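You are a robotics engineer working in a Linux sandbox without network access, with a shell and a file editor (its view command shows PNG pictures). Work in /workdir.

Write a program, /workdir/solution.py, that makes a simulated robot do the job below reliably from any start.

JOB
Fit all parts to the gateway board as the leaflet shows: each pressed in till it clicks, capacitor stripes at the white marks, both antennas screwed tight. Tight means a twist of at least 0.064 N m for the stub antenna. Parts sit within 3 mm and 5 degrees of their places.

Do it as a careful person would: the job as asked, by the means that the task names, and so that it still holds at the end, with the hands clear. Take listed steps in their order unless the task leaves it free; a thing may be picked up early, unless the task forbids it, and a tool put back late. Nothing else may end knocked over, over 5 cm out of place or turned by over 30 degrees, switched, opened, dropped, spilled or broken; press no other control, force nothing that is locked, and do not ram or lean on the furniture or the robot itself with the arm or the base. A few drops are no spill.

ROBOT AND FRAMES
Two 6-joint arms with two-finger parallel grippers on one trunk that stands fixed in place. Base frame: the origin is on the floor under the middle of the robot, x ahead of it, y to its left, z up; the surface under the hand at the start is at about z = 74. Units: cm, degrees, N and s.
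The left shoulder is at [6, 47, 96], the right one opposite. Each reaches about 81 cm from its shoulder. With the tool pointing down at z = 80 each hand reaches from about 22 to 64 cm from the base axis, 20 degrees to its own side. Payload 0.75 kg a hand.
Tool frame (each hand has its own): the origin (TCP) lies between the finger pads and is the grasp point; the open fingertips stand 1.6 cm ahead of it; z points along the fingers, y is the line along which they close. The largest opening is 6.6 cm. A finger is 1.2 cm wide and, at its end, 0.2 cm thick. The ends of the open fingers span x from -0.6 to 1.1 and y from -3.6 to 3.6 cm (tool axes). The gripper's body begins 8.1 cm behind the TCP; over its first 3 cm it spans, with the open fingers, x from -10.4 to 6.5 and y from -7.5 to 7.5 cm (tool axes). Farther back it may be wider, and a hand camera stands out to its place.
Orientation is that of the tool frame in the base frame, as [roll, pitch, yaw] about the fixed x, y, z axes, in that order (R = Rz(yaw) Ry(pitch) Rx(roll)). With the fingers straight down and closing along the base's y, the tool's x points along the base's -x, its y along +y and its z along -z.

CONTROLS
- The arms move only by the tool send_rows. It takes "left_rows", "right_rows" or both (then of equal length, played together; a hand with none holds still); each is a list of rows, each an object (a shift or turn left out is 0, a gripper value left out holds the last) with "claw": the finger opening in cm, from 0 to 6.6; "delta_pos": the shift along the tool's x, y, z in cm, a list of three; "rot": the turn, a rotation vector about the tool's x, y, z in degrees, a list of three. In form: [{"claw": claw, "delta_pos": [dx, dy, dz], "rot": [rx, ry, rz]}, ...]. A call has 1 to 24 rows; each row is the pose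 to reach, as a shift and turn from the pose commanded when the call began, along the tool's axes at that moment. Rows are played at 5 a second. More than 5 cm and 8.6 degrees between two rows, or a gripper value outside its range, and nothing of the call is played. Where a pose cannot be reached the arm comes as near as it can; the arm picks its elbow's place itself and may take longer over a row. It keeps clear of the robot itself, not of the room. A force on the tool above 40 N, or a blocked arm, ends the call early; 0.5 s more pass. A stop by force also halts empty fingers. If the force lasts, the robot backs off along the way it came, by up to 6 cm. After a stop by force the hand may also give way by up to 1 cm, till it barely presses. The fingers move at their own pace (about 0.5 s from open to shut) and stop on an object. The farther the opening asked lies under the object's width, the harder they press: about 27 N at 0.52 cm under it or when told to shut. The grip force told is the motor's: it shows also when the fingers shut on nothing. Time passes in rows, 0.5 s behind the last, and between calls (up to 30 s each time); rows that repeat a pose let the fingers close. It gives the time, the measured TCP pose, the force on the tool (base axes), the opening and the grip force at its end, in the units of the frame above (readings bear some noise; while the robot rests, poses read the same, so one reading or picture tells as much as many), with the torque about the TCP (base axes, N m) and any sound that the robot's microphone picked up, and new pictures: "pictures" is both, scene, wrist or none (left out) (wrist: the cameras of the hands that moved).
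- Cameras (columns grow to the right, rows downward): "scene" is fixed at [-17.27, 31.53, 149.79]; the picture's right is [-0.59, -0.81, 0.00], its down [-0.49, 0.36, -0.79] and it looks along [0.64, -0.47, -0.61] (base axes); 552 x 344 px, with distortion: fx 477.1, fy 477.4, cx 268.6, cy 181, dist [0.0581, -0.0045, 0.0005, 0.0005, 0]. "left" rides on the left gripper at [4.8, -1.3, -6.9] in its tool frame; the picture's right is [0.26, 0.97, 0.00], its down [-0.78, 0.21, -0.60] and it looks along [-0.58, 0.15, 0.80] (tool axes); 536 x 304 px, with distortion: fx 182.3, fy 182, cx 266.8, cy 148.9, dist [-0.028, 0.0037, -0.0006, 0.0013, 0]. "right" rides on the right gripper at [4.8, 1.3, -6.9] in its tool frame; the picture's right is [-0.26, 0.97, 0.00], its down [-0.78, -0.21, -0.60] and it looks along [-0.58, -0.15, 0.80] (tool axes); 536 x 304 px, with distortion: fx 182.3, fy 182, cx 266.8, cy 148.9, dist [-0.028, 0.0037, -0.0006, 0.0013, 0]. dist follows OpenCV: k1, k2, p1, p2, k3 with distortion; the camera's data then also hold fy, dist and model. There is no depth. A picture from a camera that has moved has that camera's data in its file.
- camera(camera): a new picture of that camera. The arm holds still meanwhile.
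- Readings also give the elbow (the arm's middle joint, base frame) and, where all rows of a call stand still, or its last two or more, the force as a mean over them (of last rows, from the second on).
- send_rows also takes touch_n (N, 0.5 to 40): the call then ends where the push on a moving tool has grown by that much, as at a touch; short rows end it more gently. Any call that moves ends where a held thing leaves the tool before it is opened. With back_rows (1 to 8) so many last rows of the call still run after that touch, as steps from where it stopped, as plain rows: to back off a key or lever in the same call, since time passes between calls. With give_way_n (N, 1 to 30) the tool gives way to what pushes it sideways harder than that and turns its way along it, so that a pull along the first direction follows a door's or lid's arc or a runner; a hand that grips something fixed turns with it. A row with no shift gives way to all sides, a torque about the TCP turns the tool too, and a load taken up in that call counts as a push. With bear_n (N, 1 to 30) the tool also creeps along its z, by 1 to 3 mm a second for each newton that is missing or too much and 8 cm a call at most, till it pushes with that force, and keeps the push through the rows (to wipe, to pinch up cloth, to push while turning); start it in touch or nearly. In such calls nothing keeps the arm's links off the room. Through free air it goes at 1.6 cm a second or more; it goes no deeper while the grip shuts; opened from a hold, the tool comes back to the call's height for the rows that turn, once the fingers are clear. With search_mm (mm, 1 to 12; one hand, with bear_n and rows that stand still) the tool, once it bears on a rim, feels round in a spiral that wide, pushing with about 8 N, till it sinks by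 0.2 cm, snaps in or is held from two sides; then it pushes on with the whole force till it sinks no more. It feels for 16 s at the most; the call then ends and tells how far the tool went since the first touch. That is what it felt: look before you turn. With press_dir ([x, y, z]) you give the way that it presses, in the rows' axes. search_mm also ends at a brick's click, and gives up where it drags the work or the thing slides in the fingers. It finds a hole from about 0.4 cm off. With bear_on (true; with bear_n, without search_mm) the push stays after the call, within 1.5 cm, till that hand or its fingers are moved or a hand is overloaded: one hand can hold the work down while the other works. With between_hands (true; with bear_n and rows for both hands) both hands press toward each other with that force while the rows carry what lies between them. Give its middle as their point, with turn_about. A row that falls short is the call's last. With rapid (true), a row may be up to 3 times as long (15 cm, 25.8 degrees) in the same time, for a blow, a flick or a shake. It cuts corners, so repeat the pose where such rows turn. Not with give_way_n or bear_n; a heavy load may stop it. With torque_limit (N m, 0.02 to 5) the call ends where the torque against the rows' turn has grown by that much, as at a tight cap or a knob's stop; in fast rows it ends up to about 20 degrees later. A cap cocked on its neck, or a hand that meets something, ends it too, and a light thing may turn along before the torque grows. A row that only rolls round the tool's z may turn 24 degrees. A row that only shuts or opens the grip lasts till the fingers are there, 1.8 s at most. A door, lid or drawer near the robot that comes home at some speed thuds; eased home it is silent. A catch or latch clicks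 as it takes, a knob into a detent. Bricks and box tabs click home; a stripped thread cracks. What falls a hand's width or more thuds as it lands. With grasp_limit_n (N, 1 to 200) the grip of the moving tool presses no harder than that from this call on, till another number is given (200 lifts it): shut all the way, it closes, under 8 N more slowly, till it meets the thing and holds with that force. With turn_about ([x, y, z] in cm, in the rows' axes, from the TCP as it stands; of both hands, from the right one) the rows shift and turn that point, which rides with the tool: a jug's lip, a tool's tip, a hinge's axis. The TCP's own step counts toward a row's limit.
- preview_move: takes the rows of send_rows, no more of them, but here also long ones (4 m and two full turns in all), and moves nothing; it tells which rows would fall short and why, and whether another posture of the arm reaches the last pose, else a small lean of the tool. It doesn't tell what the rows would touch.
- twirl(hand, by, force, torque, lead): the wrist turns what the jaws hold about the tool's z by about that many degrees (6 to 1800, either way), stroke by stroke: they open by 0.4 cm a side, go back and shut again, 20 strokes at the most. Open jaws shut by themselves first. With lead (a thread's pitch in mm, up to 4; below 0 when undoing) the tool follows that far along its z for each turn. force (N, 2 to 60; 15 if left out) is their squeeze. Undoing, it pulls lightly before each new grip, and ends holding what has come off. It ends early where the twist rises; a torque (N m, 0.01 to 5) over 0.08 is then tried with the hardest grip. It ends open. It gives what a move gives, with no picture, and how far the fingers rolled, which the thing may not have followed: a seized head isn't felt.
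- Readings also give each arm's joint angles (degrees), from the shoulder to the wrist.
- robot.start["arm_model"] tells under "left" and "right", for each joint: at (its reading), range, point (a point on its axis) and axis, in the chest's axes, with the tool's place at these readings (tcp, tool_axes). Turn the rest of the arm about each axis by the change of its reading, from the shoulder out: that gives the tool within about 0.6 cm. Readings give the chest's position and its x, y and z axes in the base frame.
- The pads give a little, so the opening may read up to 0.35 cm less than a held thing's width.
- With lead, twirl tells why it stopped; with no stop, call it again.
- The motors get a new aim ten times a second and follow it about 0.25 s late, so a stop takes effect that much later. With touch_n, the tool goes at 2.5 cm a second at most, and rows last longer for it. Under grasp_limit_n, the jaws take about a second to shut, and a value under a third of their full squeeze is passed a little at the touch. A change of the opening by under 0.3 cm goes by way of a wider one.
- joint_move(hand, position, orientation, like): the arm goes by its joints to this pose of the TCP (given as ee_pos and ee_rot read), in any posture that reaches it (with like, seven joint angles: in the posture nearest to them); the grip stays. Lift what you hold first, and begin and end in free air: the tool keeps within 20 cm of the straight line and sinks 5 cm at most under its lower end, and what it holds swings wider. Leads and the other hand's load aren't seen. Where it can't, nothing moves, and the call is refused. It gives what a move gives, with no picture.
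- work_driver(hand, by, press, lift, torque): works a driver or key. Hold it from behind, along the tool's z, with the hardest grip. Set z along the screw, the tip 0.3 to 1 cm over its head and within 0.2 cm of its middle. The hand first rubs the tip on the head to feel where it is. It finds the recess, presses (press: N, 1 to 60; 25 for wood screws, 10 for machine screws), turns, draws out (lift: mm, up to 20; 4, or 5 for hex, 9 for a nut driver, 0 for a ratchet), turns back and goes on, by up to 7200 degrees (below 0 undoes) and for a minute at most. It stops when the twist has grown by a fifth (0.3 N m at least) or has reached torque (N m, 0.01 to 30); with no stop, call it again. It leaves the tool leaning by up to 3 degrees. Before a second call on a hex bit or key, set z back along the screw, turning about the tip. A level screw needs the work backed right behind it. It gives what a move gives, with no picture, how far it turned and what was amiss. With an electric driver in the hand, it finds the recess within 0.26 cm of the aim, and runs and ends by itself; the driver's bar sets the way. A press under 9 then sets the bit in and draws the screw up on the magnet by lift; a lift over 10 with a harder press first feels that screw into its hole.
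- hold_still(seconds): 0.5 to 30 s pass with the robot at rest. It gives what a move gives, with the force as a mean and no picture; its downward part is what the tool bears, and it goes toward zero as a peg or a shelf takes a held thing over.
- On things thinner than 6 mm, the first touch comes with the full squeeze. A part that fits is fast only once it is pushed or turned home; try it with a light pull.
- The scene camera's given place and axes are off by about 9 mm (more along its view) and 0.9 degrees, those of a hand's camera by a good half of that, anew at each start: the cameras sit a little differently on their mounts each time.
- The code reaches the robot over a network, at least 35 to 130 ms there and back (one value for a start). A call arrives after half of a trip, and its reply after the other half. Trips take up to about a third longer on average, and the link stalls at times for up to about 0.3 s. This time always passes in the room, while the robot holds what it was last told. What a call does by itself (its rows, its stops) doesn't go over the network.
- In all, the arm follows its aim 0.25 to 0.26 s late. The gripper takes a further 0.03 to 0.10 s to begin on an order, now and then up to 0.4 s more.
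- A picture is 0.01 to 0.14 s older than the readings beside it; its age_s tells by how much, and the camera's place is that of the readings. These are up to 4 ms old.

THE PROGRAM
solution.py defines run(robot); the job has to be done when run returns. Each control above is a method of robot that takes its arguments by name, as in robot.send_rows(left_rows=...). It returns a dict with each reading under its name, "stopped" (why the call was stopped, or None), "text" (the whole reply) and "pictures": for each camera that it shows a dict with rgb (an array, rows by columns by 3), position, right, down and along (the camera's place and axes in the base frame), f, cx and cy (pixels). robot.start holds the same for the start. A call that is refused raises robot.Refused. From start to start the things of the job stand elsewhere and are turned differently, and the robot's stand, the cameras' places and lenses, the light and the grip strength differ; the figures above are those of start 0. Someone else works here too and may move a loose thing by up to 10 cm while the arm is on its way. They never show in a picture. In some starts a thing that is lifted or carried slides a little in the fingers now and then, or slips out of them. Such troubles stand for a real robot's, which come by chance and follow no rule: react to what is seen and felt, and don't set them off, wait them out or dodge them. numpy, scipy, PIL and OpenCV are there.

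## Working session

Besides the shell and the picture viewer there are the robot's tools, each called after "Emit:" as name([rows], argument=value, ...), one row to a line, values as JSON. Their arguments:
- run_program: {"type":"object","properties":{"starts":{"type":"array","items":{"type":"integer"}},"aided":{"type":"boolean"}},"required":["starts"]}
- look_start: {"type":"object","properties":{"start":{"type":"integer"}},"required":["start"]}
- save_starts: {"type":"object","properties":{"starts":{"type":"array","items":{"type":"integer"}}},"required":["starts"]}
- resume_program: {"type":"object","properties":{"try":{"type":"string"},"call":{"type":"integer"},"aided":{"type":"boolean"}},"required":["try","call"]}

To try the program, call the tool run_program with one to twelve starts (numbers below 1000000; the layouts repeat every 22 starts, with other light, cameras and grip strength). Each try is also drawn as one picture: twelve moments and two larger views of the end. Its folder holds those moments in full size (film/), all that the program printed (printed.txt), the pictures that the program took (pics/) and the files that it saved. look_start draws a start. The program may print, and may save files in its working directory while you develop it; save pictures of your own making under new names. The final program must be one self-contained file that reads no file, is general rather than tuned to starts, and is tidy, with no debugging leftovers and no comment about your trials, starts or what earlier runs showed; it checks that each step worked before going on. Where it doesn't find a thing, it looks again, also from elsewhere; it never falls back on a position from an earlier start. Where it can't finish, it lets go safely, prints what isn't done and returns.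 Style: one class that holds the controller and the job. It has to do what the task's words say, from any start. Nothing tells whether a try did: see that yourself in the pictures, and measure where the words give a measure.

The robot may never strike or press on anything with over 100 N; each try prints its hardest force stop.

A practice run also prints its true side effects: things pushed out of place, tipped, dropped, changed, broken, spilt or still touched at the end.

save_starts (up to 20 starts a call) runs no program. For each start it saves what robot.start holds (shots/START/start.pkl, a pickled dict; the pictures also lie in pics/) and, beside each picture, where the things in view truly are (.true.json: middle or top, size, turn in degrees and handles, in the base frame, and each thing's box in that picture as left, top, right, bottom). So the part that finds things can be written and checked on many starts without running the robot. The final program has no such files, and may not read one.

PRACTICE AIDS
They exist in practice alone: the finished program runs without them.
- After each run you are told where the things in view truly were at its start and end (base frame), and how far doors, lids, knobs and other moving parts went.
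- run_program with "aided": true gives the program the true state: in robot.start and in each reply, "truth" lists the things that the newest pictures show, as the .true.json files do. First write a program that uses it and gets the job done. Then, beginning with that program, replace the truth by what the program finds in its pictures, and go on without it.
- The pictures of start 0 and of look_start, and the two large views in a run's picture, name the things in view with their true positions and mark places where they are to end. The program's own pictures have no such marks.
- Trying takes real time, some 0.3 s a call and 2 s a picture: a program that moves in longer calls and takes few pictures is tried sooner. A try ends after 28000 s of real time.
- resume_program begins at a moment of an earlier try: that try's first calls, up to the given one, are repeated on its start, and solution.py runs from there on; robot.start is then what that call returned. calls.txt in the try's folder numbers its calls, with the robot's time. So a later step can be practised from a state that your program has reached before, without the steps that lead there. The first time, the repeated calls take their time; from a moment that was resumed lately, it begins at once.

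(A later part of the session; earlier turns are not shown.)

```bash
cd /workdir; cat src/s_job.py src/z_run.py; cat src/m_motion.py
```

```text
    # ------------------------------------------------------------ the job

    def seated(self):
        return [part for part in self.parts if part.state == "seated"]

    def free_sockets(self, kind):
        return [socket for socket in kind.sockets if all(part.socket != socket for part in self.seated())]

    def setbacks_at(self, kind, place):
        """What has gone wrong before with a part at this place."""
        return [setback for setback in self.setbacks if np.linalg.norm(setback.point - middle_of(kind, place)) < 1.5]

    def open_sockets(self, kind):
        """The free sockets for a kind of part that have not been tried too often."""
        return [socket for socket in self.free_sockets(kind) if len(self.setbacks_at(kind, self.seat_of(kind, socket))) < 7]

    def prepare(self):
        """Finds the station, calibrates both arms on it and looks over the bench."""
        self.locate_station()
        self.calibrate_arm("right", [(0, 0, 1.5), (0, -3, 1.5), (0, 4, 1.5), (0, -8, 1.5), (-3, 8, 1.5), (3, -3, 1.5),
                                     (-3, 0, 1.5), (3, 8, 1.5)])
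        self.calibrate_arm("left", [(0, 14, 1), (0, 12, 1), (0, 10, 1), (0, 14, 1), (2, 20, 0), (2, 30, 0)])
        self.perceive(self.sweep(self.bench_spots(), 28))

    def next_part(self, kinds):
        """The most promising loose part of one of these kinds, or else one that may turn out to be such."""
        def setbacks(part):
            return len(self.setbacks_at(part.kind, part.place))

        colours = [colour for family in FAMILIES for kind in kinds if kind.colour in family for colour in family]
        loose = [part for part in self.parts if part.state == "loose" and setbacks(part) < 6]
        likely = [part for part in loose if any(part.kind is kind for kind in kinds)]
        likely = likely or [part for part in loose if part.kind.colour in colours and not part.examined]
        return min(likely, key=lambda part: setbacks(part) - part.examined / 2 - part.match / 4, default=None)

    def search(self, kinds, thorough):
        """Looks for missing parts: near where one has vanished, or else everywhere, and then with a fresh mind."""
        bench, board = self.bench_spots(), apply(self.station, grid(np.arange(-7.5, 8, 3), np.arange(-13.5, 14, 3), 1))
        if self.vacated:
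            point = self.vacated.pop()
            bench, board = (spots[np.linalg.norm(spots - point, axis=1) < 12] for spots in (bench, board))
        elif thorough:
            self.setbacks.clear()
            for part in self.parts:
                part.examined = False
        self.perceive(self.sweep(bench, 21))
        if not self.next_part(kinds):
            self.perceive(self.sweep(board, 17), board_too=True)

    def advance(self, part, sockets):
        """Takes a loose part one stage on: a close look, a carry to a better place, or into one of these sockets."""
        setback = Record(point=middle_of(part.kind, part.place), hand=None)
        failures = sum(earlier.hand is not None for earlier in self.setbacks_at(part.kind, part.place))
        self.setbacks.append(setback)
        if not part.examined:
            if any(found.examined for found in self.examine(part)):
                self.setbacks.pop()
            return
        plans = [lambda: self.plan(part, sockets[:1]), lambda: sockets[1:] and self.plan(part, sockets[1:]),
                 lambda: self.plan_snatch(part)]
        carry = next(filter(None, (plan() for plan in (plans[::-1] if failures % 3 == 2 else plans))), None)
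        if carry is None:
            part.examined = False
            return self.make_room(part) if sockets else None
        setback.hand, setback.axes = carry.hand, (part.place @ carry.hold)[:3, :3]
        earlier = self.setbacks_at(part.kind, part.place)
        self.pick(part, carry)
        self.setbacks = [setback for setback in self.setbacks if all(setback is not other for other in earlier)]
        if carry.rough:
            self.put_aside(carry.hand)
        elif carry.socket is None:
            self.lay_down(part, carry)
        else:
            self.insert(part, carry)

    def make_room(self, part):
        """Takes away the nearest loose neighbour of a part that cannot be grasped."""
        def nearest():
            distances = {np.linalg.norm((other.place - part.place)[:3, 3]): other
                         for other in self.others(part) if other.state == "loose"}
            if min(distances, default=99) > 10:
                raise Trouble("no way to grasp the %s" % part.kind.name)
            return distances[min(distances)]

        if not nearest().examined:
            self.advance(nearest(), [])
        self.advance(nearest(), [])

    def recover(self):
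        """After trouble: eases the arms, lifts them clear and lays down what they hold."""
        for hand, arm in self.arms.items():
            for last_try in (False, False, False, True):
                try:
                    if arm.held and last_try:
                        self.forget(arm.held)
                        self.let_go(hand, arm.width + 1)
                    if arm.held or not arm.in_step or arm.claw == 0:
                        self.rest(hand, None if arm.held or arm.claw else arm.width + 1)
                        self.lift(hand, 2.5)
                    if arm.held:
                        self.put_aside(hand)
                    break
                except (Trouble, self.robot.Refused) as trouble:
                    self.note(trouble)

    def note(self, trouble):
        print("At %.0f s: %s." % (self.reply["clock"], trouble))

    def attempt(self, action, *arguments):
        """Does something and recovers if it goes wrong; tells whether it went well."""
        try:
            action(*arguments)
            return True
        except (Trouble, self.robot.Refused) as trouble:
            self.note(trouble)
            self.recover()
            return False

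    def fit_step(self, kinds):
        """Does one step of the leaflet, as far as it can be done."""
        sweeps, self.setbacks = 0, []
        for _ in range(25 + 15 * sum(len(kind.sockets) for kind in kinds)):
            slack = [part for part in self.seated() if not part.fast and part.tries < 4]
            wanted = [kind for kind in kinds if self.open_sockets(kind)]
            part = self.next_part(wanted)
            if self.reply["clock"] > TIME_LIMIT:
                return
            if slack:
                slack[0].tries += 1
                self.attempt(self.tighten if slack[0].kind.name == "antenna" else self.press_top, slack[0])
            elif part:
                self.attempt(self.advance, part, self.open_sockets(part.kind))
            elif wanted and sweeps < 4:
                sweeps += not self.vacated
                self.attempt(self.search, wanted, sweeps > 1)
            else:
                return

    def work(self):
        """The whole job; ends with the hands empty and clear, and says what is not done."""
        if any(self.attempt(self.prepare) for _ in range(3)):
            for kinds in STEPS * 2:
                self.fit_step(kinds)
            for hand in HANDS:
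                any(self.attempt(self.park, hand) for _ in range(3))
        undone = ["%s in %s" % (kind.name, socket) for kind in MODELS for socket in self.free_sockets(kind)]
        undone += ["tightening of " + part.socket for part in self.seated() if not part.fast]
        print("Not done: %s." % ", ".join(undone) if undone else "All parts clicked in, and both antennas are tight.")


def run(robot):
    GatewayAssembler(robot).work()


# ---------------------------------------------------------------- the controller and the job

class GatewayAssembler:
    """Drives both arms, keeps a calibrated picture of the bench and fits the parts one by one."""

    def __init__(self, robot):
        self.robot = robot
        self.rng = np.random.default_rng(0)
        self.arms = {hand: Record(command=None, in_step=False, claw=OPEN, offsets=np.zeros(6), base=np.eye(4),
                                  mount=MOUNT[hand], mount_fits=[], board_fits=[], lag_data=[], lag=LAG_PRIOR.copy(),
                                  trim=np.zeros(6), masks={}, held=None, mat_colours=[], grip_middles=[0])
                     for hand in HANDS}
        self.station = self.leaflet = None
        self.parts, self.sounds, self.vacated, self.setbacks = [], [], [], []
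        self.calibration = np.zeros(36)
        self.take(robot.start)
        for arm in self.arms.values():
            arm.command = arm.reading

    # ------------------------------------------------------------ readings and motion

    def take(self, reply):
        """Notes the readings of a reply."""
        self.reply = reply
        lines = " ".join(line for line in reply.get("text", "").splitlines() if line.startswith("heard"))
        self.heard = re.findall("snap|pop", lines)
        self.sounds += self.heard
        for hand, arm in self.arms.items():
            axes = Rotation.from_euler("xyz", reply[hand + "_ee_rot"], degrees=True).as_matrix()
            arm.reading = pose(reply[hand + "_ee_pos"], axes)
            coarse = np.delete(reply[hand + "_joint angles"], 2) * JOINT_SIGN[hand] - JOINT_ZERO
            exact = joints_near(hand, arm.reading, coarse)
            arm.q = exact if np.abs(exact - coarse).max() < 1.5 else coarse
            arm.width = reply[hand + "_grip_width"]
            arm.force = np.array(reply.get(hand + "_mean force") or reply[hand + "_wrist_force"], float)
        return reply

    def moved(self, hand, reply, command):
        """Notes the outcome of a move; one that was stopped or that lost the held part is trouble."""
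        arm = self.arms[hand]
        self.take(reply)
        arm.command = command
        if reply["stopped"] or "out of reach" in reply["text"]:
            self.lose_step(hand)
        if arm.held and arm.width < max(arm.held.gripped - 0.45, arm.held.gripped / 2):
            self.place_of(arm.held)
            self.forget(arm.held)
            arm.held = None
            raise Trouble("the %s hand lost its part" % hand)
        if "pop" in self.heard and not (arm.held and "snap" in self.sounds):
            self.note_pop(hand)
        if reply["stopped"]:
            raise Trouble("the %s arm was stopped: %s" % (hand, reply["stopped"]))

    def lose_step(self, hand):
        """Notes that the robot's command is no longer known exactly, and guesses it from the readings."""
        arm = self.arms[hand]
        arm.trim = np.zeros(6)
        arm.command, arm.in_step = forward(hand, self.aim_for(hand, arm.q, 0)), False

    def tool_at(self, hand, q):
        arm = self.arms[hand]
        return arm.base @ forward(hand, q + arm.offsets)

    def tool(self, hand):
        """Where the tool truly is."""
        return self.tool_at(hand, self.arms[hand].q)

    def joints_for(self, hand, tool, like):
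        """The joint readings at which the tool truly has this pose."""
        arm = self.arms[hand]
        return joints_near(hand, inverse(arm.base) @ tool, like + arm.offsets) - arm.offsets

    def aim_for(self, hand, q, travel):
        """The joint command that comes to rest at q after this travel, against weight and friction."""
        arm = self.arms[hand]
        return q + arm.trim - (arm.lag * lag_terms(q, np.clip(np.ones(6) * travel / 0.15, -1, 1))).sum(1)

    def learn_lag(self, hand, aim, travel):
        """Refits the model of how far each joint trails its command."""
        arm = self.arms[hand]
        arm.lag_data = arm.lag_data[-80:] + [(lag_terms(arm.q, np.sign(travel)), arm.q - aim, np.abs(travel) > 1)]
        terms, lags, moved = (np.array(column) for column in zip(*arm.lag_data))
        for j in range(6):
            use = moved[:, j] & (np.abs(lags[:, j] - terms[:, j] @ LAG_PRIOR[j]) < 1.5)
            a, b = terms[use, j], lags[use, j]
            arm.lag[j] = np.linalg.solve(a.T @ a + 2 * np.eye(4), a.T @ b + 2 * LAG_PRIOR[j])

    def send(self, hand, commands, claw=None, look=False):
        """Plays commanded poses as rows, with more between where the steps are long; with look, gives the view at the end."""
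        arm = self.arms[hand]
        if claw is not None:
            arm.claw = float(np.clip(claw, 0, OPEN))
        poses = [arm.command]
        for command in commands:
            start, step = poses[-1], difference(command, poses[-1])
            count = int(max(np.linalg.norm(step[:3]) / 4.8, np.linalg.norm(step[3:]) / 8.4)) + 1
            poses += [nudged(start, step * i / count) for i in range(1, count)] + [command]
        batches = np.array_split(poses[1:], (len(poses) + 22) // 24)
        for batch in batches:
            rows = [{"claw": arm.claw, "delta_pos": step[:3, 3].tolist(), "rot": turn_vector(step[:3, :3]).tolist()}
                    for step in inverse(arm.command) @ batch]
            pictures = "wrist" if look and batch is batches[-1] else "none"
            self.moved(hand, self.robot.send_rows(**{hand + "_rows": rows}, pictures=pictures), batch[-1])
        return self.view_of(hand) if look else None

    def follow(self, hand, path, free=True, force=None, **options):
        """Moves through joint readings and eases into the last; what it misses that by in free air trims later commands."""
        arm = self.arms[hand]
        last = path[-1] - [arm.q, *path][-2]
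        size = np.abs(last * JOINT_LEVERS).max()
        path = [*path[:-1], *(path[-1] - last * left / size for left in (1.4, 0.3) if size > 1.6 * left), path[-1]]
        length = np.linalg.norm(np.diff([arm.q, *path], axis=0) * JOINT_LEVERS, axis=1).sum()
        arm.trim = arm.trim * np.exp(-length / 4)
        aims, travel = [], np.zeros(6)
        for before, q in zip([arm.q, *path], path):
            travel = np.where(travel * (q - before) > 0, travel, 0) + q - before
            aims.append(self.aim_for(hand, q, travel) + (self.wind_up(hand, q, *force) if force else 0))
        view = self.send(hand, forward(hand, np.array(aims)), **options)
        if np.abs((path[-1] - arm.q) * JOINT_LEVERS).max() > 2.5:
            self.lose_step(hand)
            raise Trouble("the %s arm did not get where it was sent" % hand)
        if free and arm.in_step and length > 2:
            self.learn_lag(hand, aims[-1], travel)
        if free:
            arm.trim = np.clip(arm.trim + (0.4 if length > 2 else 0.7) * (path[-1] - arm.q), -0.6, 0.6)
        return view

    def straight_path(self, hand, q, goal, stride):
        """Joint readings along a straight line from q to a true pose, or None if the arm cannot follow it."""
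        start = self.tool_at(hand, q)
        step = difference(goal, start)
        count = int(np.ceil(max(np.linalg.norm(step[:3]) / stride, np.linalg.norm(step[3:]) / 5.5, 0.01)))
        path = [q]
        for i in range(1, count + 1):
            path.append(self.joints_for(hand, nudged(start, step * i / count), path[-1]))
        path = np.array(path)
        if np.isnan(path).any() or np.abs(np.diff(path, axis=0)).max() > 20 or joint_room(path[1:]).min() < -5:
            return None
        return path[1:]

    def slopes(self, hand, q, inner):
        """How a frame that rides on the tool shifts and turns for a degree of each joint."""
        return difference(self.tool_at(hand, q + 0.01 * np.eye(6)) @ inner, self.tool_at(hand, q) @ inner).T * 100

    def small_change(self, hand, goal, inner, level=False):
        """The joint changes that take a frame on the tool to a goal; the wrist stands in for large joints that would barely move."""
        arm = self.arms[hand]
        change = self.joints_for(hand, goal @ inverse(inner), arm.q) - arm.q
        if np.isnan(change).any():
            raise Trouble("the %s hand cannot reach its goal" % hand)
        still = np.abs(change) < np.array([0.25, 0.1, 0.3, 0, 0, 0]) * (1 + 4 * level)
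        slopes = self.slopes(hand, arm.q, inner) * np.array([1, 1, 0.05 if level else 0.4, 0.02, 0.02, 0.02])[:, None]
        change[~still] += np.linalg.lstsq(slopes[:, ~still], slopes[:, still] @ change[still], rcond=None)[0]
        return np.where(still, 0, change)

    def creep(self, hand, goal, inner, level=False, **options):
        """A short, exact move of a frame that rides on the tool."""
        change = self.small_change(hand, goal, inner, level)
        count = int(np.linalg.norm((goal - self.tool(hand) @ inner)[:3, 3]) / 0.8) + 1
        return self.follow(hand, self.arms[hand].q + np.outer(np.arange(1, count + 1) / count, change), **options)

    def line_up(self, hand, goal, inner, tolerance, way=EZ, **options):
        """Brings a frame that rides on the tool onto the line that runs this way through its goal, at the height that it has."""
        for attempt in range(4):
            error = (goal - self.tool(hand) @ inner)[:3, 3]
            drop = way * error[2] / way[2]
            if np.linalg.norm(error - drop) < tolerance * (1 + attempt / 3):
                break
            self.creep(hand, shifted(goal, -drop), inner, level=np.linalg.norm(error - drop) < 0.35, **options)

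    def dip(self, hand, inner, height, **options):
        """Takes a frame on the tool up or down to a height by the shoulder alone, whose arc is known exactly."""
        q, rise = self.arms[hand].q, height - (self.tool(hand) @ inner)[2, 3]
        return self.follow(hand, [q + np.eye(6)[1] * rise / self.slopes(hand, q, inner)[2, 1]], **options)

    def hop(self, hand, inner, height):
        """Lifts a frame on the tool off what it touches, to at least this height."""
        for more in (0.1, 0.2, 0.35, 0.5):
            if (self.tool(hand) @ inner)[2, 3] < height:
                self.dip(hand, inner, height + more, free=False)

    def touch_down(self, hand, goal, inner, beyond):
        """Lowers a frame on the tool through its goal and that much farther."""
        self.line_up(hand, goal, inner, 0.035, self.slopes(hand, self.arms[hand].q, inner)[:3, 1])
        self.dip(hand, inner, goal[2, 3] - beyond, free=False)

    def wind_up(self, hand, q, inner, force):
        """By how much each joint's command must lead for a frame on the tool to push with this force."""
        return np.degrees(np.degrees(force @ self.slopes(hand, q, inner)[:3]) / 100 / JOINT_STIFFNESS)

    def bear(self, hand, inner, force, shifts=((0, 0, 0),)):
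        """Presses with a frame that rides on the tool, while the wrist shifts it sideways from where it is."""
        arm = self.arms[hand]
        slopes, push = self.slopes(hand, arm.q, inner), self.wind_up(hand, arm.q, inner, force)
        sideways = np.linalg.pinv(slopes[:, 3:] * np.array([1, 1, 0.05, 0.02, 0.02, 0.05])[:, None])[:, :3]
        path = arm.q + np.c_[np.zeros((len(shifts), 3)), np.array(shifts) @ sideways.T]
        steps = np.diff(path, axis=0, prepend=[arm.q])
        aims = np.array([self.aim_for(hand, q, np.r_[push[:3], step[3:]]) for q, step in zip(path, steps)]) + push
        self.send(hand, forward(hand, np.r_[[(joints_near(hand, arm.command, arm.q) + aims[0]) / 2], aims]))

    def swing(self, hand, q):
        """Goes by the joints to these joint readings."""
        arm = self.arms[hand]
        travel, arm.trim = q - arm.q, np.zeros(6)
        aim = self.aim_for(hand, q, travel)
        command = forward(hand, aim)
        angles = Rotation.from_matrix(command[:3, :3]).as_euler("xyz", degrees=True)
        like = np.insert((aim + JOINT_ZERO) * JOINT_SIGN[hand], 2, 0.0)
        self.moved(hand, self.robot.joint_move(hand=hand, position=command[:3, 3].tolist(), orientation=angles.tolist(),
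                                               like=like.tolist()), command)
        arm.in_step = True
        self.learn_lag(hand, aim, travel)

    def obstacles(self, without=None):
        """Everything that the hands must keep clear of."""
        things = [placed(body, np.eye(4)) for body in [PLINTH, *COLUMNS]] + [placed(LEAFLET, self.leaflet)]
        things += [placed(body, self.station) for body in CARRIER + TRAYS + POCKETS + WALLS + FIXTURES]
        return things + [placed(body, part.place) for part in self.parts if part is not without and part.state != "held"
                         for body in part.kind.bulk]

    def hand_points(self, hand, width=None):
        """Points on a hand and on what it holds, and the room that each should keep."""
        arm = self.arms[hand]
        points, margins = hand_skin(arm.mount, arm.width if width is None else width)
        load = apply(arm.held.in_hand, skin(arm.held.kind.hull, 0.8)) if arm.held else np.zeros((0, 3))
        return np.r_[points, load], np.r_[margins, np.zeros(len(load))]

    def posture(self, hand, tools):
        """The joint readings best suited for true tool poses, and the room that they leave the joints."""
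        arm = self.arms[hand]
        both = postures(hand, inverse(arm.base) @ tools) - arm.offsets
        room = joint_room(both)
        merit = np.where(room < 0, -999, np.minimum(room, 15) - 0.1 * np.abs(np.nan_to_num(both[..., 3])))
        best = merit.argmax(-1)[..., None]
        return np.take_along_axis(both, best[..., None], -2)[..., 0, :], np.take_along_axis(room, best, -1)[..., 0]

    def rise(self, hand, q, height, stride=3.0):
        """Joint readings on the way up from q until the tool is at this height: straight, or by the shoulder."""
        tool = self.tool_at(hand, q)
        climb = height - tool[2, 3]
        if climb < 0.05:
            return np.array([q])
        path = self.straight_path(hand, q, shifted(tool, climb * way_in(tool) / way_in(tool)[2]), stride)
        if path is None:
            lever = np.linalg.norm((tool[:3, 3] - SHOULDER[hand])[:2])
            path = q - np.outer(np.linspace(0, np.degrees(climb / lever), int(climb / 3) + 2)[1:], np.eye(6)[1])
        return np.r_[[q], path]

    def find_way(self, hand, q):
        """Joint readings up from the present ones, across, and down to q, as low and direct as the obstacles allow."""
        arm = self.arms[hand]
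        points, obstacles = self.hand_points(hand), self.obstacles()
        best = (0.3, None)
        for tuck, height in itertools.product((0, 0.5, 1), (0, 8, 11, 14, 17, 20, 24, 28, 34)):
            up, down = (self.rise(hand, end, TABLE_HEIGHT + height) for end in (arm.q, q))
            corners = [up[-1], *(end[-1] + tuck * TUCKING * (PARKED - end[-1]) for end in (up, down) if tuck), down[-1]]
            across = np.concatenate([np.linspace(a, b, int(np.abs(b - a).max() / 3) + 2) for a, b in zip(corners, corners[1:])])
            tools = self.tool_at(hand, across)
            wanted = np.minimum(1 + np.minimum(*(np.abs(across - across[i]).max(1) for i in (0, -1))) / 8, 2.5)
            if clearance(tools[::4], *points, obstacles, 1.0).min() > best[0]:
                room = (clearance(tools, *points, obstacles, 2.5) / wanted).min()
                best = max(best, (room, (up[1:], corners, down[-2::-1])), key=lambda way: way[0])
                if room >= 1:
                    break
        if best[1] is None:
            raise Trouble("no free way for the %s hand" % hand)
        return best[1]

    def travel(self, hand, q, onward=(), **options):
        """Goes to joint readings, and then on along a path.

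        A move by the joints settles a command that is not known exactly. The wrist passes its straight pose by itself."""
        path, corners, down = (list(piece) for piece in self.find_way(hand, q))
        if not self.arms[hand].in_step:
            self.follow(hand, path or corners[:1])
            path = []
            with contextlib.suppress(self.robot.Refused):
                self.swing(hand, corners[0])
        for a, b in zip(corners, corners[1:]):
            if a[4] * b[4] < 0:
                straight = a + (b - a) * a[4] / (a[4] - b[4])
                before, *through = straight + np.outer(np.sign(a[4]) * np.array([6, -2.2, -8]), np.eye(6)[4])
                self.follow(hand, path + joint_steps(hand, a, before) + through, free=False)
                path, a = [], through[-1]
            path += joint_steps(hand, a, b)
        return self.follow(hand, path + down + list(onward), **options)

    def park(self, hand):
        """Takes an arm out of the other one's way."""
        if np.abs(self.arms[hand].q - PARKED).max() > 3:
            self.travel(hand, PARKED)

    def use(self, hand):
        self.park(HANDS[hand == "left"])

    def rest(self, hand, claw=None, **options):
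        """Leaves the arm at ease where it is; the fingers may get another opening."""
        return self.send(hand, [forward(hand, self.aim_for(hand, self.arms[hand].q, 0))], claw, **options)
```

```bash
cd /workdir; cat src/p_plan.py src/o_find.py src/e_plan.py src/r_screw.py
```

```text
    # ------------------------------------------------------------ planning

    def seat_of(self, kind, socket):
        return self.station @ pose(kind.seat + (*SOCKETS[socket][0], 0))

    def staging_places(self, part, rests):
        """Poses in which a part could be laid down on free mat, to be taken up anew."""
        spots = grid(np.arange(25, 46, 1.5), np.arange(-62, 46, 1.5), TABLE_HEIGHT + 0.3)
        room = np.min([(spots @ o.normals.T + o.heights).max(1) for o in self.obstacles(part)], 0)
        crowded = 6 * np.maximum(6 - room, 0) + 999 * (room < 3.2)
        chosen = {np.argmin(np.linalg.norm(spots[:, :2] - wish, axis=1) + crowded) for wish in ((30, 0), (35, -30), (36, 25))}
        spins = pose(rotation=about(EZ, np.arange(0, 360, 20)))
        return np.concatenate([pose(spots[i] - 0.3 * EZ) @ spins @ rest for rest in rests for i in chosen])

    def reach_room(self, hand, tools):
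        """The room that true tool poses leave the joints, in degrees; beyond reach it falls with the distance."""
        wrists = apply(inverse(self.arms[hand].base), tools[:, :3, 3] - HAND_LENGTH * tools[:, :3, 2])
        beyond = np.linalg.norm(wrists - SHOULDER[hand], axis=1) - UPPER_ARM - FOREARM
        return np.where(beyond > 0, -15 - 5 * beyond, self.posture(hand, tools)[1])

    def awkwardness(self, hand, tools):
        """How ill true tool poses suit an arm for fine work; infinite where it cannot do it."""
        q, room = self.posture(hand, tools)
        room = np.minimum(room, self.posture(hand, shifted(tools, 3 * EZ))[1])
        reach = np.linalg.norm((tools[:, :3, 3] - SHOULDER[hand])[:, :2], axis=1)
        cants = np.degrees(np.arcsin(np.abs(tools[:, 2, 1]).clip(0, 1)))
        cost = ((slant(tools[:, :3, 2]) / 32) ** 2 + (cants / 14) ** 2 + np.maximum(12 - room, 0) ** 2 / 20
                + np.maximum(reach - 50, 0) / 8 + np.maximum(25 - np.abs(q[:, 4]), 0) / 5
                + np.maximum(50 - q[:, 2], 0) ** 2 / 100)
        return np.where(room > 2, cost, np.inf)

    def plan(self, part, sockets):
        """The first carry on the best route of a part into one of these sockets, or with none to a free spot."""
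        kind, grasps, obstacles = part.kind, grasps_of(part.kind), self.obstacles(part)
        seats = [(socket, self.seat_of(kind, socket) @ pose(rotation=spin)) for socket in sockets for spin in kind.symmetry[:4]]
        places = np.array([part.place] + [seat for _, seat in seats] + list(self.staging_places(part, kind.rests)))
        seated = (np.arange(len(places)) > 0) & (np.arange(len(places)) <= len(seats))
        goals = seated if sockets else np.arange(len(places)) > 0
        usual = pose([grasp.places[grasp.cost.argmin()] for grasp in grasps], [grasp.axes for grasp in grasps])
        ups = places[:, 2, :3]
        leans = np.degrees(np.arccos(np.clip(-ups @ usual[:, :3, 2].T, -1, 1)))
        cants = np.degrees(np.arcsin(np.abs(ups @ usual[:, :3, 1].T).clip(0, 1)))
        able = np.nonzero((leans < 58) & (cants < np.where(np.arange(len(places)) == 0, 50, 35)[:, None]))
        tools = places[able[0]] @ usual[able[1]]
        costs = np.full((2, *leans.shape), np.inf, np.float32)
        for i, hand in enumerate(HANDS):
            costs[i][able] = self.awkwardness(hand, tools) * (1 + 0.5 * seated[able[0]])
        costs[:, 1 + len(seats):] += TOPPLE_TOLL * (len(kind.bulk) == 2 and kind.name != "heat sink") * (ups[1 + len(seats):, 2:] > 0.9)
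        camera_rise = unit((usual @ MOUNT["right"])[:, :3, 3] - kind.height * EZ)[:, 2]
        costs[:, seated] += np.where(camera_rise < 0.55, np.inf, 0) if kind.name == "capacitor" else 3 * (camera_rise < 0.38)
        for p, place in enumerate(places[:1 + len(seats)]):
            for setback in self.setbacks_at(kind, place):
                if setback.hand:
                    costs[HANDS.index(setback.hand), p, angle_of((place @ usual)[:, :3, :3] @ setback.axes.T) < 25] += 4
        costs[:, 0] += (0 if part.flat else 1) * leans[0] / 20
        known = {}

        def snugness(p, g):
            if (p, g) not in known:
                own = [placed(body, places[p]) for body in kind.bulk[1:]]
                known[p, g] = tip_costs(grasps[g], places[p], obstacles + own, 0.12 if seated[p] else 0.02)
            return known[p, g]

        checked = {}
        for _ in range(600):
            route = cheapest_route(costs, goals, REGRASP_TOLL)
            if route is None:
                break
            fresh = [carry for carry in route if carry not in checked]
            if not fresh:
                carry = checked[route[0]]
                carry.socket = seats[route[0][3] - 1][0] if seated[route[0][3]] else None
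                carry.more = len(route) - 1
                return carry
            for h, g, a, b in fresh:
                grasp, hand = grasps[g], HANDS[h]
                rating = grasp.cost + snugness(a, g) + snugness(b, g)
                hold = pose(grasp.places[rating.argmin()], grasp.axes)
                openings = [self.free_opening(hand, places[p] @ hold, grasp.width, obstacles) if np.isfinite(rating.min())
                            else grasp.width if np.isfinite(snugness(p, g).min()) else None for p in (a, b)]
                for p, opening in zip((a, b), openings):
                    if opening is None:
                        costs[h, p, g] = np.inf
                if None not in openings:
                    costs[h, b if a == 0 and not seated[b] else a, g] += rating.min() + 2 * (openings[0] < grasp.width + 1)
                    checked[h, g, a, b] = Record(hand=hand, hold=hold, width=grasp.width, opening=openings[0],
                                                 release=openings[1], goal=places[b], rough=False)
        return None

    def free_opening(self, hand, tool, width, obstacles):
        """The opening with which a hand can come down to this pose and close without touching anything, or None."""
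        tools = shifted(tool, np.outer([0, 1.5], way_in(tool)))

        def free(opening):
            return clearance(tools, *hand_skin(self.arms[hand].mount, opening), obstacles, 0.5).min() > -0.01

        if self.posture(hand, tools)[1].min() > 1 and free(width):
            return next(filter(free, np.minimum(width + np.array([1.4, 0.9, 0.5]), OPEN)), None)
        return None

    def plan_snatch(self, part):
        """A rough grasp, askew if need be, for a part that lies where no proper one is possible."""
        kind, obstacles = part.kind, self.obstacles(part)
        points, margins = hand_skin(np.eye(4), 0)
        finger = np.arange(len(FINGER_SKIN))

        def holds(hand, start, steps):
            axes = turn(steps[:, :3]) @ start
            spans = kind.hull.vertices @ axes[:, :, 1].T
            tips = kind.bulk[0].vertices.mean(0) + (axes[:, :, ::2] @ steps[:, 3:, None])[..., 0]
            tips += axes[:, :, 1] * ((spans.min(0) + spans.max(0)) / 2 - (tips * axes[:, :, 1]).sum(1))[:, None]
            hold, opening = pose(tips, axes) @ pose(-FINGERTIP), np.ptp(spans, axis=0) + 0.8
            tools = part.place @ hold
            room = clearance(tools, *(rows[2 * len(finger):] for rows in hand_skin(self.arms[hand].mount, 0)), obstacles, 0.3)
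            for side in (1, -1):
                room = np.minimum(room, clearance(tools @ pose(np.outer(side * opening / 2, EY)), points[finger] * (1, side, 1),
                                                  margins[finger], obstacles, 0.3))
            flaws = (np.maximum(-room, 0) + np.maximum(opening - OPEN, 0) + np.maximum(4 - self.reach_room(hand, tools), 0) / 10)
            cost = askew_cost(kind, hold) + (np.abs(tools[:, 2, 1]) / 0.3) ** 2 + 3 * (0.3 - room) + 60 * flaws
            for setback in self.setbacks_at(kind, part.place):
                cost += 4 * (setback.hand == hand and angle_of(tools[:, :3, :3] @ setback.axes.T) < 20)
            return cost, hold, opening, flaws

        options = []
        for hand in HANDS:
            starts = part.place[:3, :3].T @ ATTITUDES
            starts = starts[self.posture(hand, pose(middle_of(kind, part.place), ATTITUDES) @ pose(-FINGERTIP))[1] > 0]
            if len(starts):
                for start in starts[np.argsort(holds(hand, starts, np.tile([0, 0, 0, 0, 0.2], (len(starts), 1)))[0])[:6]]:
                    step = best_of(lambda steps: -holds(hand, start, steps)[0], (8, 8, 8, 0.4, 0.4), 8, 80, self.rng)[0]
                    cost, hold, opening, flaws = (value[0] for value in holds(hand, start, step[None]))
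                    if flaws < 0.08 and cost < 30:
                        options.append(Record(cost=cost, hand=hand, hold=hold, opening=min(opening, OPEN), rough=True,
                                              width=np.ptp(kind.bulk[0].vertices, axis=0)[np.abs(hold[:3, 1]).argmax()]))
        return min(options, key=lambda option: option.cost, default=None)

    # ------------------------------------------------------------ finding the parts

    def place_of(self, part):
        """A part's pose; one in a hand goes with that hand."""
        for hand, arm in self.arms.items():
            if arm.held is part:
                part.place = self.tool(hand) @ part.in_hand
        return part.place

    def on_board(self, point):
        return (np.abs(apply(inverse(self.station), point)[:2]) < (9.2, 14.7)).all()

    def site_at(self, point, others):
        """What a part near this point can rest on."""
        def near(things, reach):
            return [thing for thing in things if (thing.normals @ point + thing.heights).max() < reach]

        ground = near([placed(body, self.station) for body in TRAYS + CARRIER], 3.5)
        under = [body.high[2] for body in ground if np.isfinite(entry(body.body, apply(inverse(body.place), point + 9 * EZ), -EZ))]
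        props = [placed(body, self.station) for body in POCKETS] + [placed(LEAFLET, self.leaflet)]
        props += [placed(part.kind.hull, part.place) for part in others]
        local = np.abs(apply(inverse(self.station), point)[:2] - (1.5, 0))
        mid_tray = local[0] < 6 and 21 < local[1] < 42
        return Record(floor=max(under, default=TABLE_HEIGHT), ground=ground,
                      may_lean=bool(near(props, 2.8) or (ground and not mid_tray)))

    def patches_at(self, views, point, others, radius=4.2):
        """The pieces round a point of the views that show it best."""
        views = sorted((view for view in views if shows(view, point, 2)),
                       key=lambda view: np.linalg.norm(view.camera[:3, 3] - point) - 12 * shows(view, point, 16))
        screens, doubts = ((), ["green"]) if self.on_board(point) else ([(CARRIER[0], self.station)], PLAIN)
        patches = [patch_of(view, point, radius, others, screens, doubts) for view in views[:4]]
        return [patch for patch in patches if patch]

    def others(self, part):
        return [other for other in self.parts if other is not part]

    def forget(self, part):
        """Notes that a part has left its place, near which it is to be sought."""
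        self.parts = self.others(part)
        self.vacated.append(middle_of(part.kind, part.place) * (1, 1, 0) + (TABLE_HEIGHT + 1) * EZ)

    def is_gone(self, part, views):
        """Whether one of these views shows that a part is not where it was."""
        patches = self.patches_at(views, middle_of(part.kind, part.place), self.others(part), 3.2)
        return any(belies(part.kind, part.place, patch) for patch in patches)

    def perceive(self, views, board_too=False):
        """Brings the list of loose parts in line with these views; gives the parts that are new."""
        layers = [(view, view.scenery, TABLE_HEIGHT) for view in views]
        layers += [(view, board_scenery(view, self.station), self.station[2, 3]) for view in views if board_too]
        for part in [part for part in self.parts if part.state == "loose"]:
            if self.is_gone(part, views):
                self.forget(part)
        found, tried = [], []
        for _ in range(3):
            blobs = sorted((blob for view, *layer in layers for blob in blobs_in(view, self.parts, *layer)), key=lambda b: -b.worth)
            count = len(found)
            for blob in blobs:
                pixel = project(blob.view.lens, apply(inverse(blob.view.camera), blob.point)).astype(int)
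                if covered_by(blob.view, found[count:], 0.5)[pixel[1], pixel[0]] or any(
                        blob.colours == old.colours and np.linalg.norm(blob.point - old.point) < 1.2 for old in tried):
                    continue
                tried.append(blob)
                part = self.part_at(blob, views, board_too and self.on_board(blob.point))
                if part:
                    self.parts.append(part)
                    found.append(part)
            if len(found) == count:
                break
        return found

    def part_at(self, blob, views, on_board):
        """The loose part that a blob shows, if any; on the board, only parts that are missing are looked for."""
        known = [part.kind for part in self.parts if on_board or part.state != "loose"]
        kinds = [kind for kind in MODELS if kind.colour in blob.colours and blob.area < 6 * kind.area
                 and sum(other is kind for other in known) < len(kind.sockets)]
        patches = self.patches_at(views, blob.point, self.parts)
        if not kinds or not patches:
            return None
        fit = recognise(kinds, blob, self.site_at(blob.point, self.parts), patches, self.rng)
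        close = sum(patch.scale > 9 for patch in patches)
        foot = apply(inverse(self.station) @ fit.place, fit.kind.hull.vertices)[:, 2].min()
        if on_board:
            plausible = (foot < 1.7 and fit.score > 0.3 * fit.most
                         and edge_support(fit.kind, fit.place, patches) > (0.5 if close > 1 else 0.4))
        else:
            plausible = (foot < TRAY_LEVEL + 1.2 and not self.on_board(middle_of(fit.kind, fit.place))
                         and fit.score > (0.3 if close else 0.05) * fit.most)
        if not plausible or fit.most < 0.4 * fit.kind.area:
            return None
        return Record(kind=fit.kind, place=fit.place, flat=fit.flat, match=fit.score / fit.most, state="loose",
                      examined=close > 1)

    def examine(self, part):
        """Looks at a part closely from two sides, and from more till its telling faces have been seen; gives what it finds there."""
        middle, views, hands, found = middle_of(part.kind, part.place), [], HANDS, []

        def dislike(sights, q):
            if not views:
                return 0.5 * np.abs(slant(sights) - 30) + 8 * sights @ unit(sum(unseen, 0.01 * EZ))
            if len(views) > 1:
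                return np.maximum(slant(sights) - 55, 0) + 60 * sights @ unseen[0]
            apart = np.degrees(np.arccos(np.clip(sights @ unit(middle - views[0].camera[:3, 3]), -1, 1)))
            return np.maximum(slant(sights) - 45, 0) - np.minimum(apart, 50)

        while part and len(views) < 4:
            unseen = [face for face in telling_faces(part.kind, part.place)
                      if all(unit(view.camera[:3, 3] - middle) @ face < 0.3 for view in views)]
            if len(views) > 1 and not unseen:
                break
            hand, q = self.viewpoint(hands, middle, (12.5, 14, 16, 19), dislike, part)
            if len(views) > 1 and unit((self.tool_at(hand, q) @ self.arms[hand].mount)[:3, 3] - middle) @ unseen[0] < 0.3:
                break
            views, hands = views + [self.look_from(hand, q)], [hand]
            if len(views) == 1 and self.is_gone(part, views):
                return self.perceive(views, self.on_board(middle))
            if len(views) > 1:
                self.parts = [other for other in self.others(part) if all(other is not new for new in found) and (
                    other.state != "loose" or other.examined or np.linalg.norm(middle_of(other.kind, other.place) - middle) > 5)]
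                found = self.perceive(views, self.on_board(middle))
                part = next((new for new in found if np.linalg.norm(middle_of(new.kind, new.place) - middle) < 1.5), None)
        return found



# ---------------------------------------------------------------- ways to hold a part

FINGERTIP = np.array([0.37, 0, 1.55])
# Points on a finger's gripping face, counted from the fingertip, and the area that each stands for.
PAD = np.array([(x * (0.48 + 0.25 * back) - 0.08 * back, 0, -back) for back in np.arange(0.05, 1.6, 0.15)
                for x in np.linspace(-0.86, 0.86, 7)])
PAD_AREA = 0.021 * (1 - 0.5 * PAD[:, 2]) * np.exp(PAD[:, 2] / 1.2)
TIP_SKIN = FINGER_SKIN[FINGER_SKIN[:, 2] > -1]
# The point between the pads with which an antenna is turned, and its height and width at the nut and at the rod.
STROKE_GRIP = np.array([0.33, 0, 1.15])
ANTENNA_GRIPS = ((0.55, 1.3), (2.2, 1.0))
STROKE_OPENING, STROKE_STEP = 2.4, 8
THREAD_TURNS = 2.9
# By how much the twist must grow (N m) for an antenna to count as tight.
TIGHT_TWIST = 0.1
# What it costs to lay a part down and take it up anew, against the cost of an awkward grasp.
REGRASP_TOLL = 7
# And what it costs on top of that to stand it on its narrow foot.
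TOPPLE_TOLL = 8
# Sideways shifts that help a pressed part slide down the bevel of its socket.
WIGGLE = 0.08 * np.array([EX, -EX, EY, -EY, 0 * EZ])
# Offsets at which a socket may truly lie from where a part is aimed.
OFFSETS = grid(*[np.linspace(-0.44, 0.44, 23)] * 2, 0)
TIME_LIMIT = 4500


def offset_odds(tool):
    """How likely each offset is; a part can swing between the fingers, but not toward them."""
    along = OFFSETS @ tool[:3, 1]
    return (1 + (np.square(OFFSETS).sum(1) - along ** 2) / 0.12 + along ** 2 / 0.05) ** -2.5


def catches(misses):
    """How likely a part finds its socket if it is set down this far off."""
    return 0.9 * np.exp(-np.square(misses[..., :2]).sum(-1) / 0.018)


def grasps_of(kind):
    """The ways to hold a part: each has the tool's axes, a width, and rated places for the tool (part's frame)."""
    if kind.grasps is None:
        kind.grasps = []
        for heading in range(0, 360, 15 if kind.cylinder else 90):
            spin = about(EZ, heading)
            low, high = (pick(kind.bulk[0].vertices @ spin, 0) for pick in (np.min, np.max))
            middle, half = (low + high) / 2, (high - low) / 2
            half[0] = 0.3 if kind.cylinder else half[0]
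            spans = [np.arange(-int(reach / 0.12), int(reach / 0.12) + 1) * 0.12 for reach in half[::2] + 0.6]
            tips = np.array([(u, 0, z) for u in spans[0] for z in spans[1]])
            for lean in range(-180, 180, 15 if kind.cylinder else 10):
                axes = about(EY, lean) @ DOWN
                spots = tips[:, None] + PAD @ axes.T
                weights = np.clip((half[::2] - np.abs(spots[..., ::2])) / 0.1, 0, 1).prod(2) * PAD_AREA
                area = weights.sum(1) + 1e-6
                centre = (weights[..., None] * spots).sum(1) / area[:, None]
                cost = (8 * np.maximum(1 - area / min(0.8, half[0] * 1.6), 0) ** 2 + 0.6 * np.abs(centre[:, 2])
                        + (30 if kind.cylinder else 7) * np.abs(centre[:, 0]) + 5 * np.maximum(np.abs(tips[:, 2]) - half[2] + 0.2, 0))
                good = np.nonzero((area > 0.09) & (cost < 9))[0]
                kind.grasps.append(Record(axes=spin @ axes, width=2 * half[1], cost=cost[good],
                                          places=(middle + tips[good] - axes @ FINGERTIP) @ spin.T))
    return kind.grasps


def tip_costs(grasp, place, obstacles, floor_gap):
    """For each place of a grasp, how badly the fingertips lack room round a part that has this pose."""
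    tools = place @ pose(grasp.places, grasp.axes)
    tips = TIP_SKIN + (grasp.width / 2 + 0.25) * EY
    room = clearance(tools, np.r_[tips, tips @ MIRROR], np.zeros(2 * len(tips)), obstacles, 0.4)
    return np.where(room < floor_gap, np.inf, 12 * (0.4 - room) ** 2 + 2 * (0.4 - room))


def askew_cost(kind, holds):
    """How unsure holds are that need not be square to a part: by their skew and by the pads' share on its body."""
    body, closing = kind.bulk[0], holds[:, :3, 1]
    squareness = closing @ body.planes[:, :3].T
    face = body.planes[squareness.argmax(1)]
    spots = apply(holds, FINGERTIP + PAD) @ body.planes[:, :3].T + body.planes[:, 3]
    reach = -spots / np.where(np.abs(squareness) < 1e-6, 1e-6, squareness)[:, None]
    chords = (np.where(squareness[:, None] > -1e-6, reach, np.inf).min(2)
              - np.where(squareness[:, None] > -1e-6, -np.inf, reach).max(2))
    width = np.ptp(face[:, :3] @ body.vertices.T, axis=1)[:, None]
    area = (np.clip(4 * (chords / width - 0.6), 0, 1) * PAD_AREA).sum(1)
    off_middle = (inverse(holds) @ np.r_[body.vertices.mean(0), 1])[:, :3] - FINGERTIP + 0.4 * EZ
    return ((slant(-squareness.max(1)[:, None] * EZ) / 18) ** 2 + 25 * np.maximum(1 - area / 0.7, 0) ** 2
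            + 2 * np.linalg.norm(off_middle[:, ::2], axis=1) + 3 * closing[:, 2] ** 2)


def way_in(tool):
    """The direction nearest to straight up in which open fingers slide off what lies between them."""
    return unit(EZ - tool[2, 1] * tool[:3, 1])


def cheapest_route(costs, goals, toll):
    """The carries (hand, grasp, from, to) from placement 0 to a goal; costs holds [hand, placement, grasp]."""
    onward = np.where(goals, 0, np.inf)
    levels = []
    for _ in range(4):
        ends = costs + onward[:, None]
        totals = costs + ends.min(1, keepdims=True)
        levels.append((totals, ends))
        onward = np.where(goals, np.inf, totals.min((0, 2)) + toll)
        onward[0] = np.inf
    best = [totals[:, 0].min() for totals, _ in levels]
    if np.isinf(min(best)):
        return None
    route, at = [], 0
    for totals, ends in levels[np.argmin(best)::-1]:
        hand, grasp = np.unravel_index(totals[:, at].argmin(), totals[:, at].shape)
        route.append((hand, grasp, at, ends[hand, :, grasp].argmin()))
        at = route[-1][3]
    return route
    # ------------------------------------------------------------ screwing an antenna on

    def plan_strokes(self, part):
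        """The hand, the hold and the range of angles for the longest easy strokes on an antenna: on its nut if there is room."""
        obstacles, angles, options = self.obstacles(part), np.arange(360, -360, -STROKE_STEP), []
        for hand, lean, (height, width) in itertools.product(HANDS, (0, 15, -15, 24, -24, 32, -32, 40, -40), ANTENNA_GRIPS):
            axes = about(EY, lean) @ DOWN
            hold = pose(height * EZ - axes @ STROKE_GRIP, axes)
            tools = pose(part.place[:3, 3], about(EZ, angles)) @ hold
            q, costs = self.posture(hand, tools)[0], self.awkwardness(hand, tools)
            good = np.isfinite(costs) & (np.abs(np.diff(q, axis=0, append=q[-1:])).max(1) < 20)
            for opening, room in ((1.6, 0), (STROKE_OPENING, 0.3)):
                good &= clearance(tools, *hand_skin(self.arms[hand].mount, opening), obstacles, 0.5) > room
            for first, count in itertools.product(range(45), range(5, 24, 2)):
                if good[first:first + count].all():
                    mine = costs[first:first + count]
                    options.append(Record(cost=30 / (count - 1) ** 0.5 + mine.mean() + mine.max() / 2 + height, hand=hand,
                                          part=part, hold=hold, width=width, angles=angles[first:first + count]))
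        if not options:
            raise Trouble("no hand can turn the antenna")
        return min(options, key=lambda option: option.cost)

    def stroke_path(self, strokes, axis):
        """The joint readings along a stroke that tightens."""
        return self.posture(strokes.hand, pose(axis, about(EZ, strokes.angles)) @ strokes.hold)[0]

    def stroke(self, strokes, axis, usual=None):
        """Turns the antenna under a light push and goes back open; gives the twists read, and whether they rose well over the
        usual ones. Without these, the fingers stay open, which shows the twist of the arm's own friction."""
        hand, arm, foot = strokes.hand, self.arms[strokes.hand], inverse(strokes.hold)
        path, twists, stiff = self.stroke_path(strokes, axis), [], False
        start = self.tool_at(hand, path[0]) @ foot
        self.creep(hand, start, foot)
        self.line_up(hand, start, foot, 0.1)
        if usual is not None:
            self.rest(hand, 0)
            if arm.width < 0.7:
                self.forget(strokes.part)
            if abs(arm.width - strokes.width) > 0.3:
                raise Trouble("the antenna is not between the fingers")
        for end in range(3, len(path) + 1, 2):
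            self.follow(hand, path[end - 2:end], False, force=usual is not None and (foot, -3 * EZ))
            twists.append(self.reply[hand + "_ft_torque"][2])
            if arm.width < 0.6:
                raise Trouble("the fingers slid off the antenna")
            stiff = usual is not None and (twists - usual[:len(twists)])[-3:].sum() > min(3, len(usual)) * TIGHT_TWIST
            if stiff:
                break
        self.rest(hand, STROKE_OPENING)
        self.follow(hand, self.stroke_path(strokes, axis + 0.2 * EZ)[end - 2::-1])
        return twists, stiff

    def tighten(self, part):
        """Screws down an antenna that stands on its jack, till it is stiff in two strokes running."""
        strokes = self.plan_strokes(part)
        hand, stiff_before = strokes.hand, False
        self.use(hand)
        self.rest(hand, STROKE_OPENING)
        view = self.go_over(hand, self.tool_at(hand, self.stroke_path(strokes, part.place[:3, 3])[0]), 1.5)
        shift = self.board_shift(view)
        axis = (shift @ part.place)[:3, 3]
        easy, last_turn = [self.stroke(strokes, axis)[0]], part.turns + 5
        while not part.fast and part.turns < last_turn:
            twists, stiff = self.stroke(strokes, axis, np.median(easy, 0))
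            part.turns += len(twists) * 2 * STROKE_STEP / 360
            part.fast, stiff_before = stiff and stiff_before and part.turns > THREAD_TURNS, stiff
            easy += [] if stiff or part.turns > THREAD_TURNS else [twists]
        self.lift(hand, 6.5)
```

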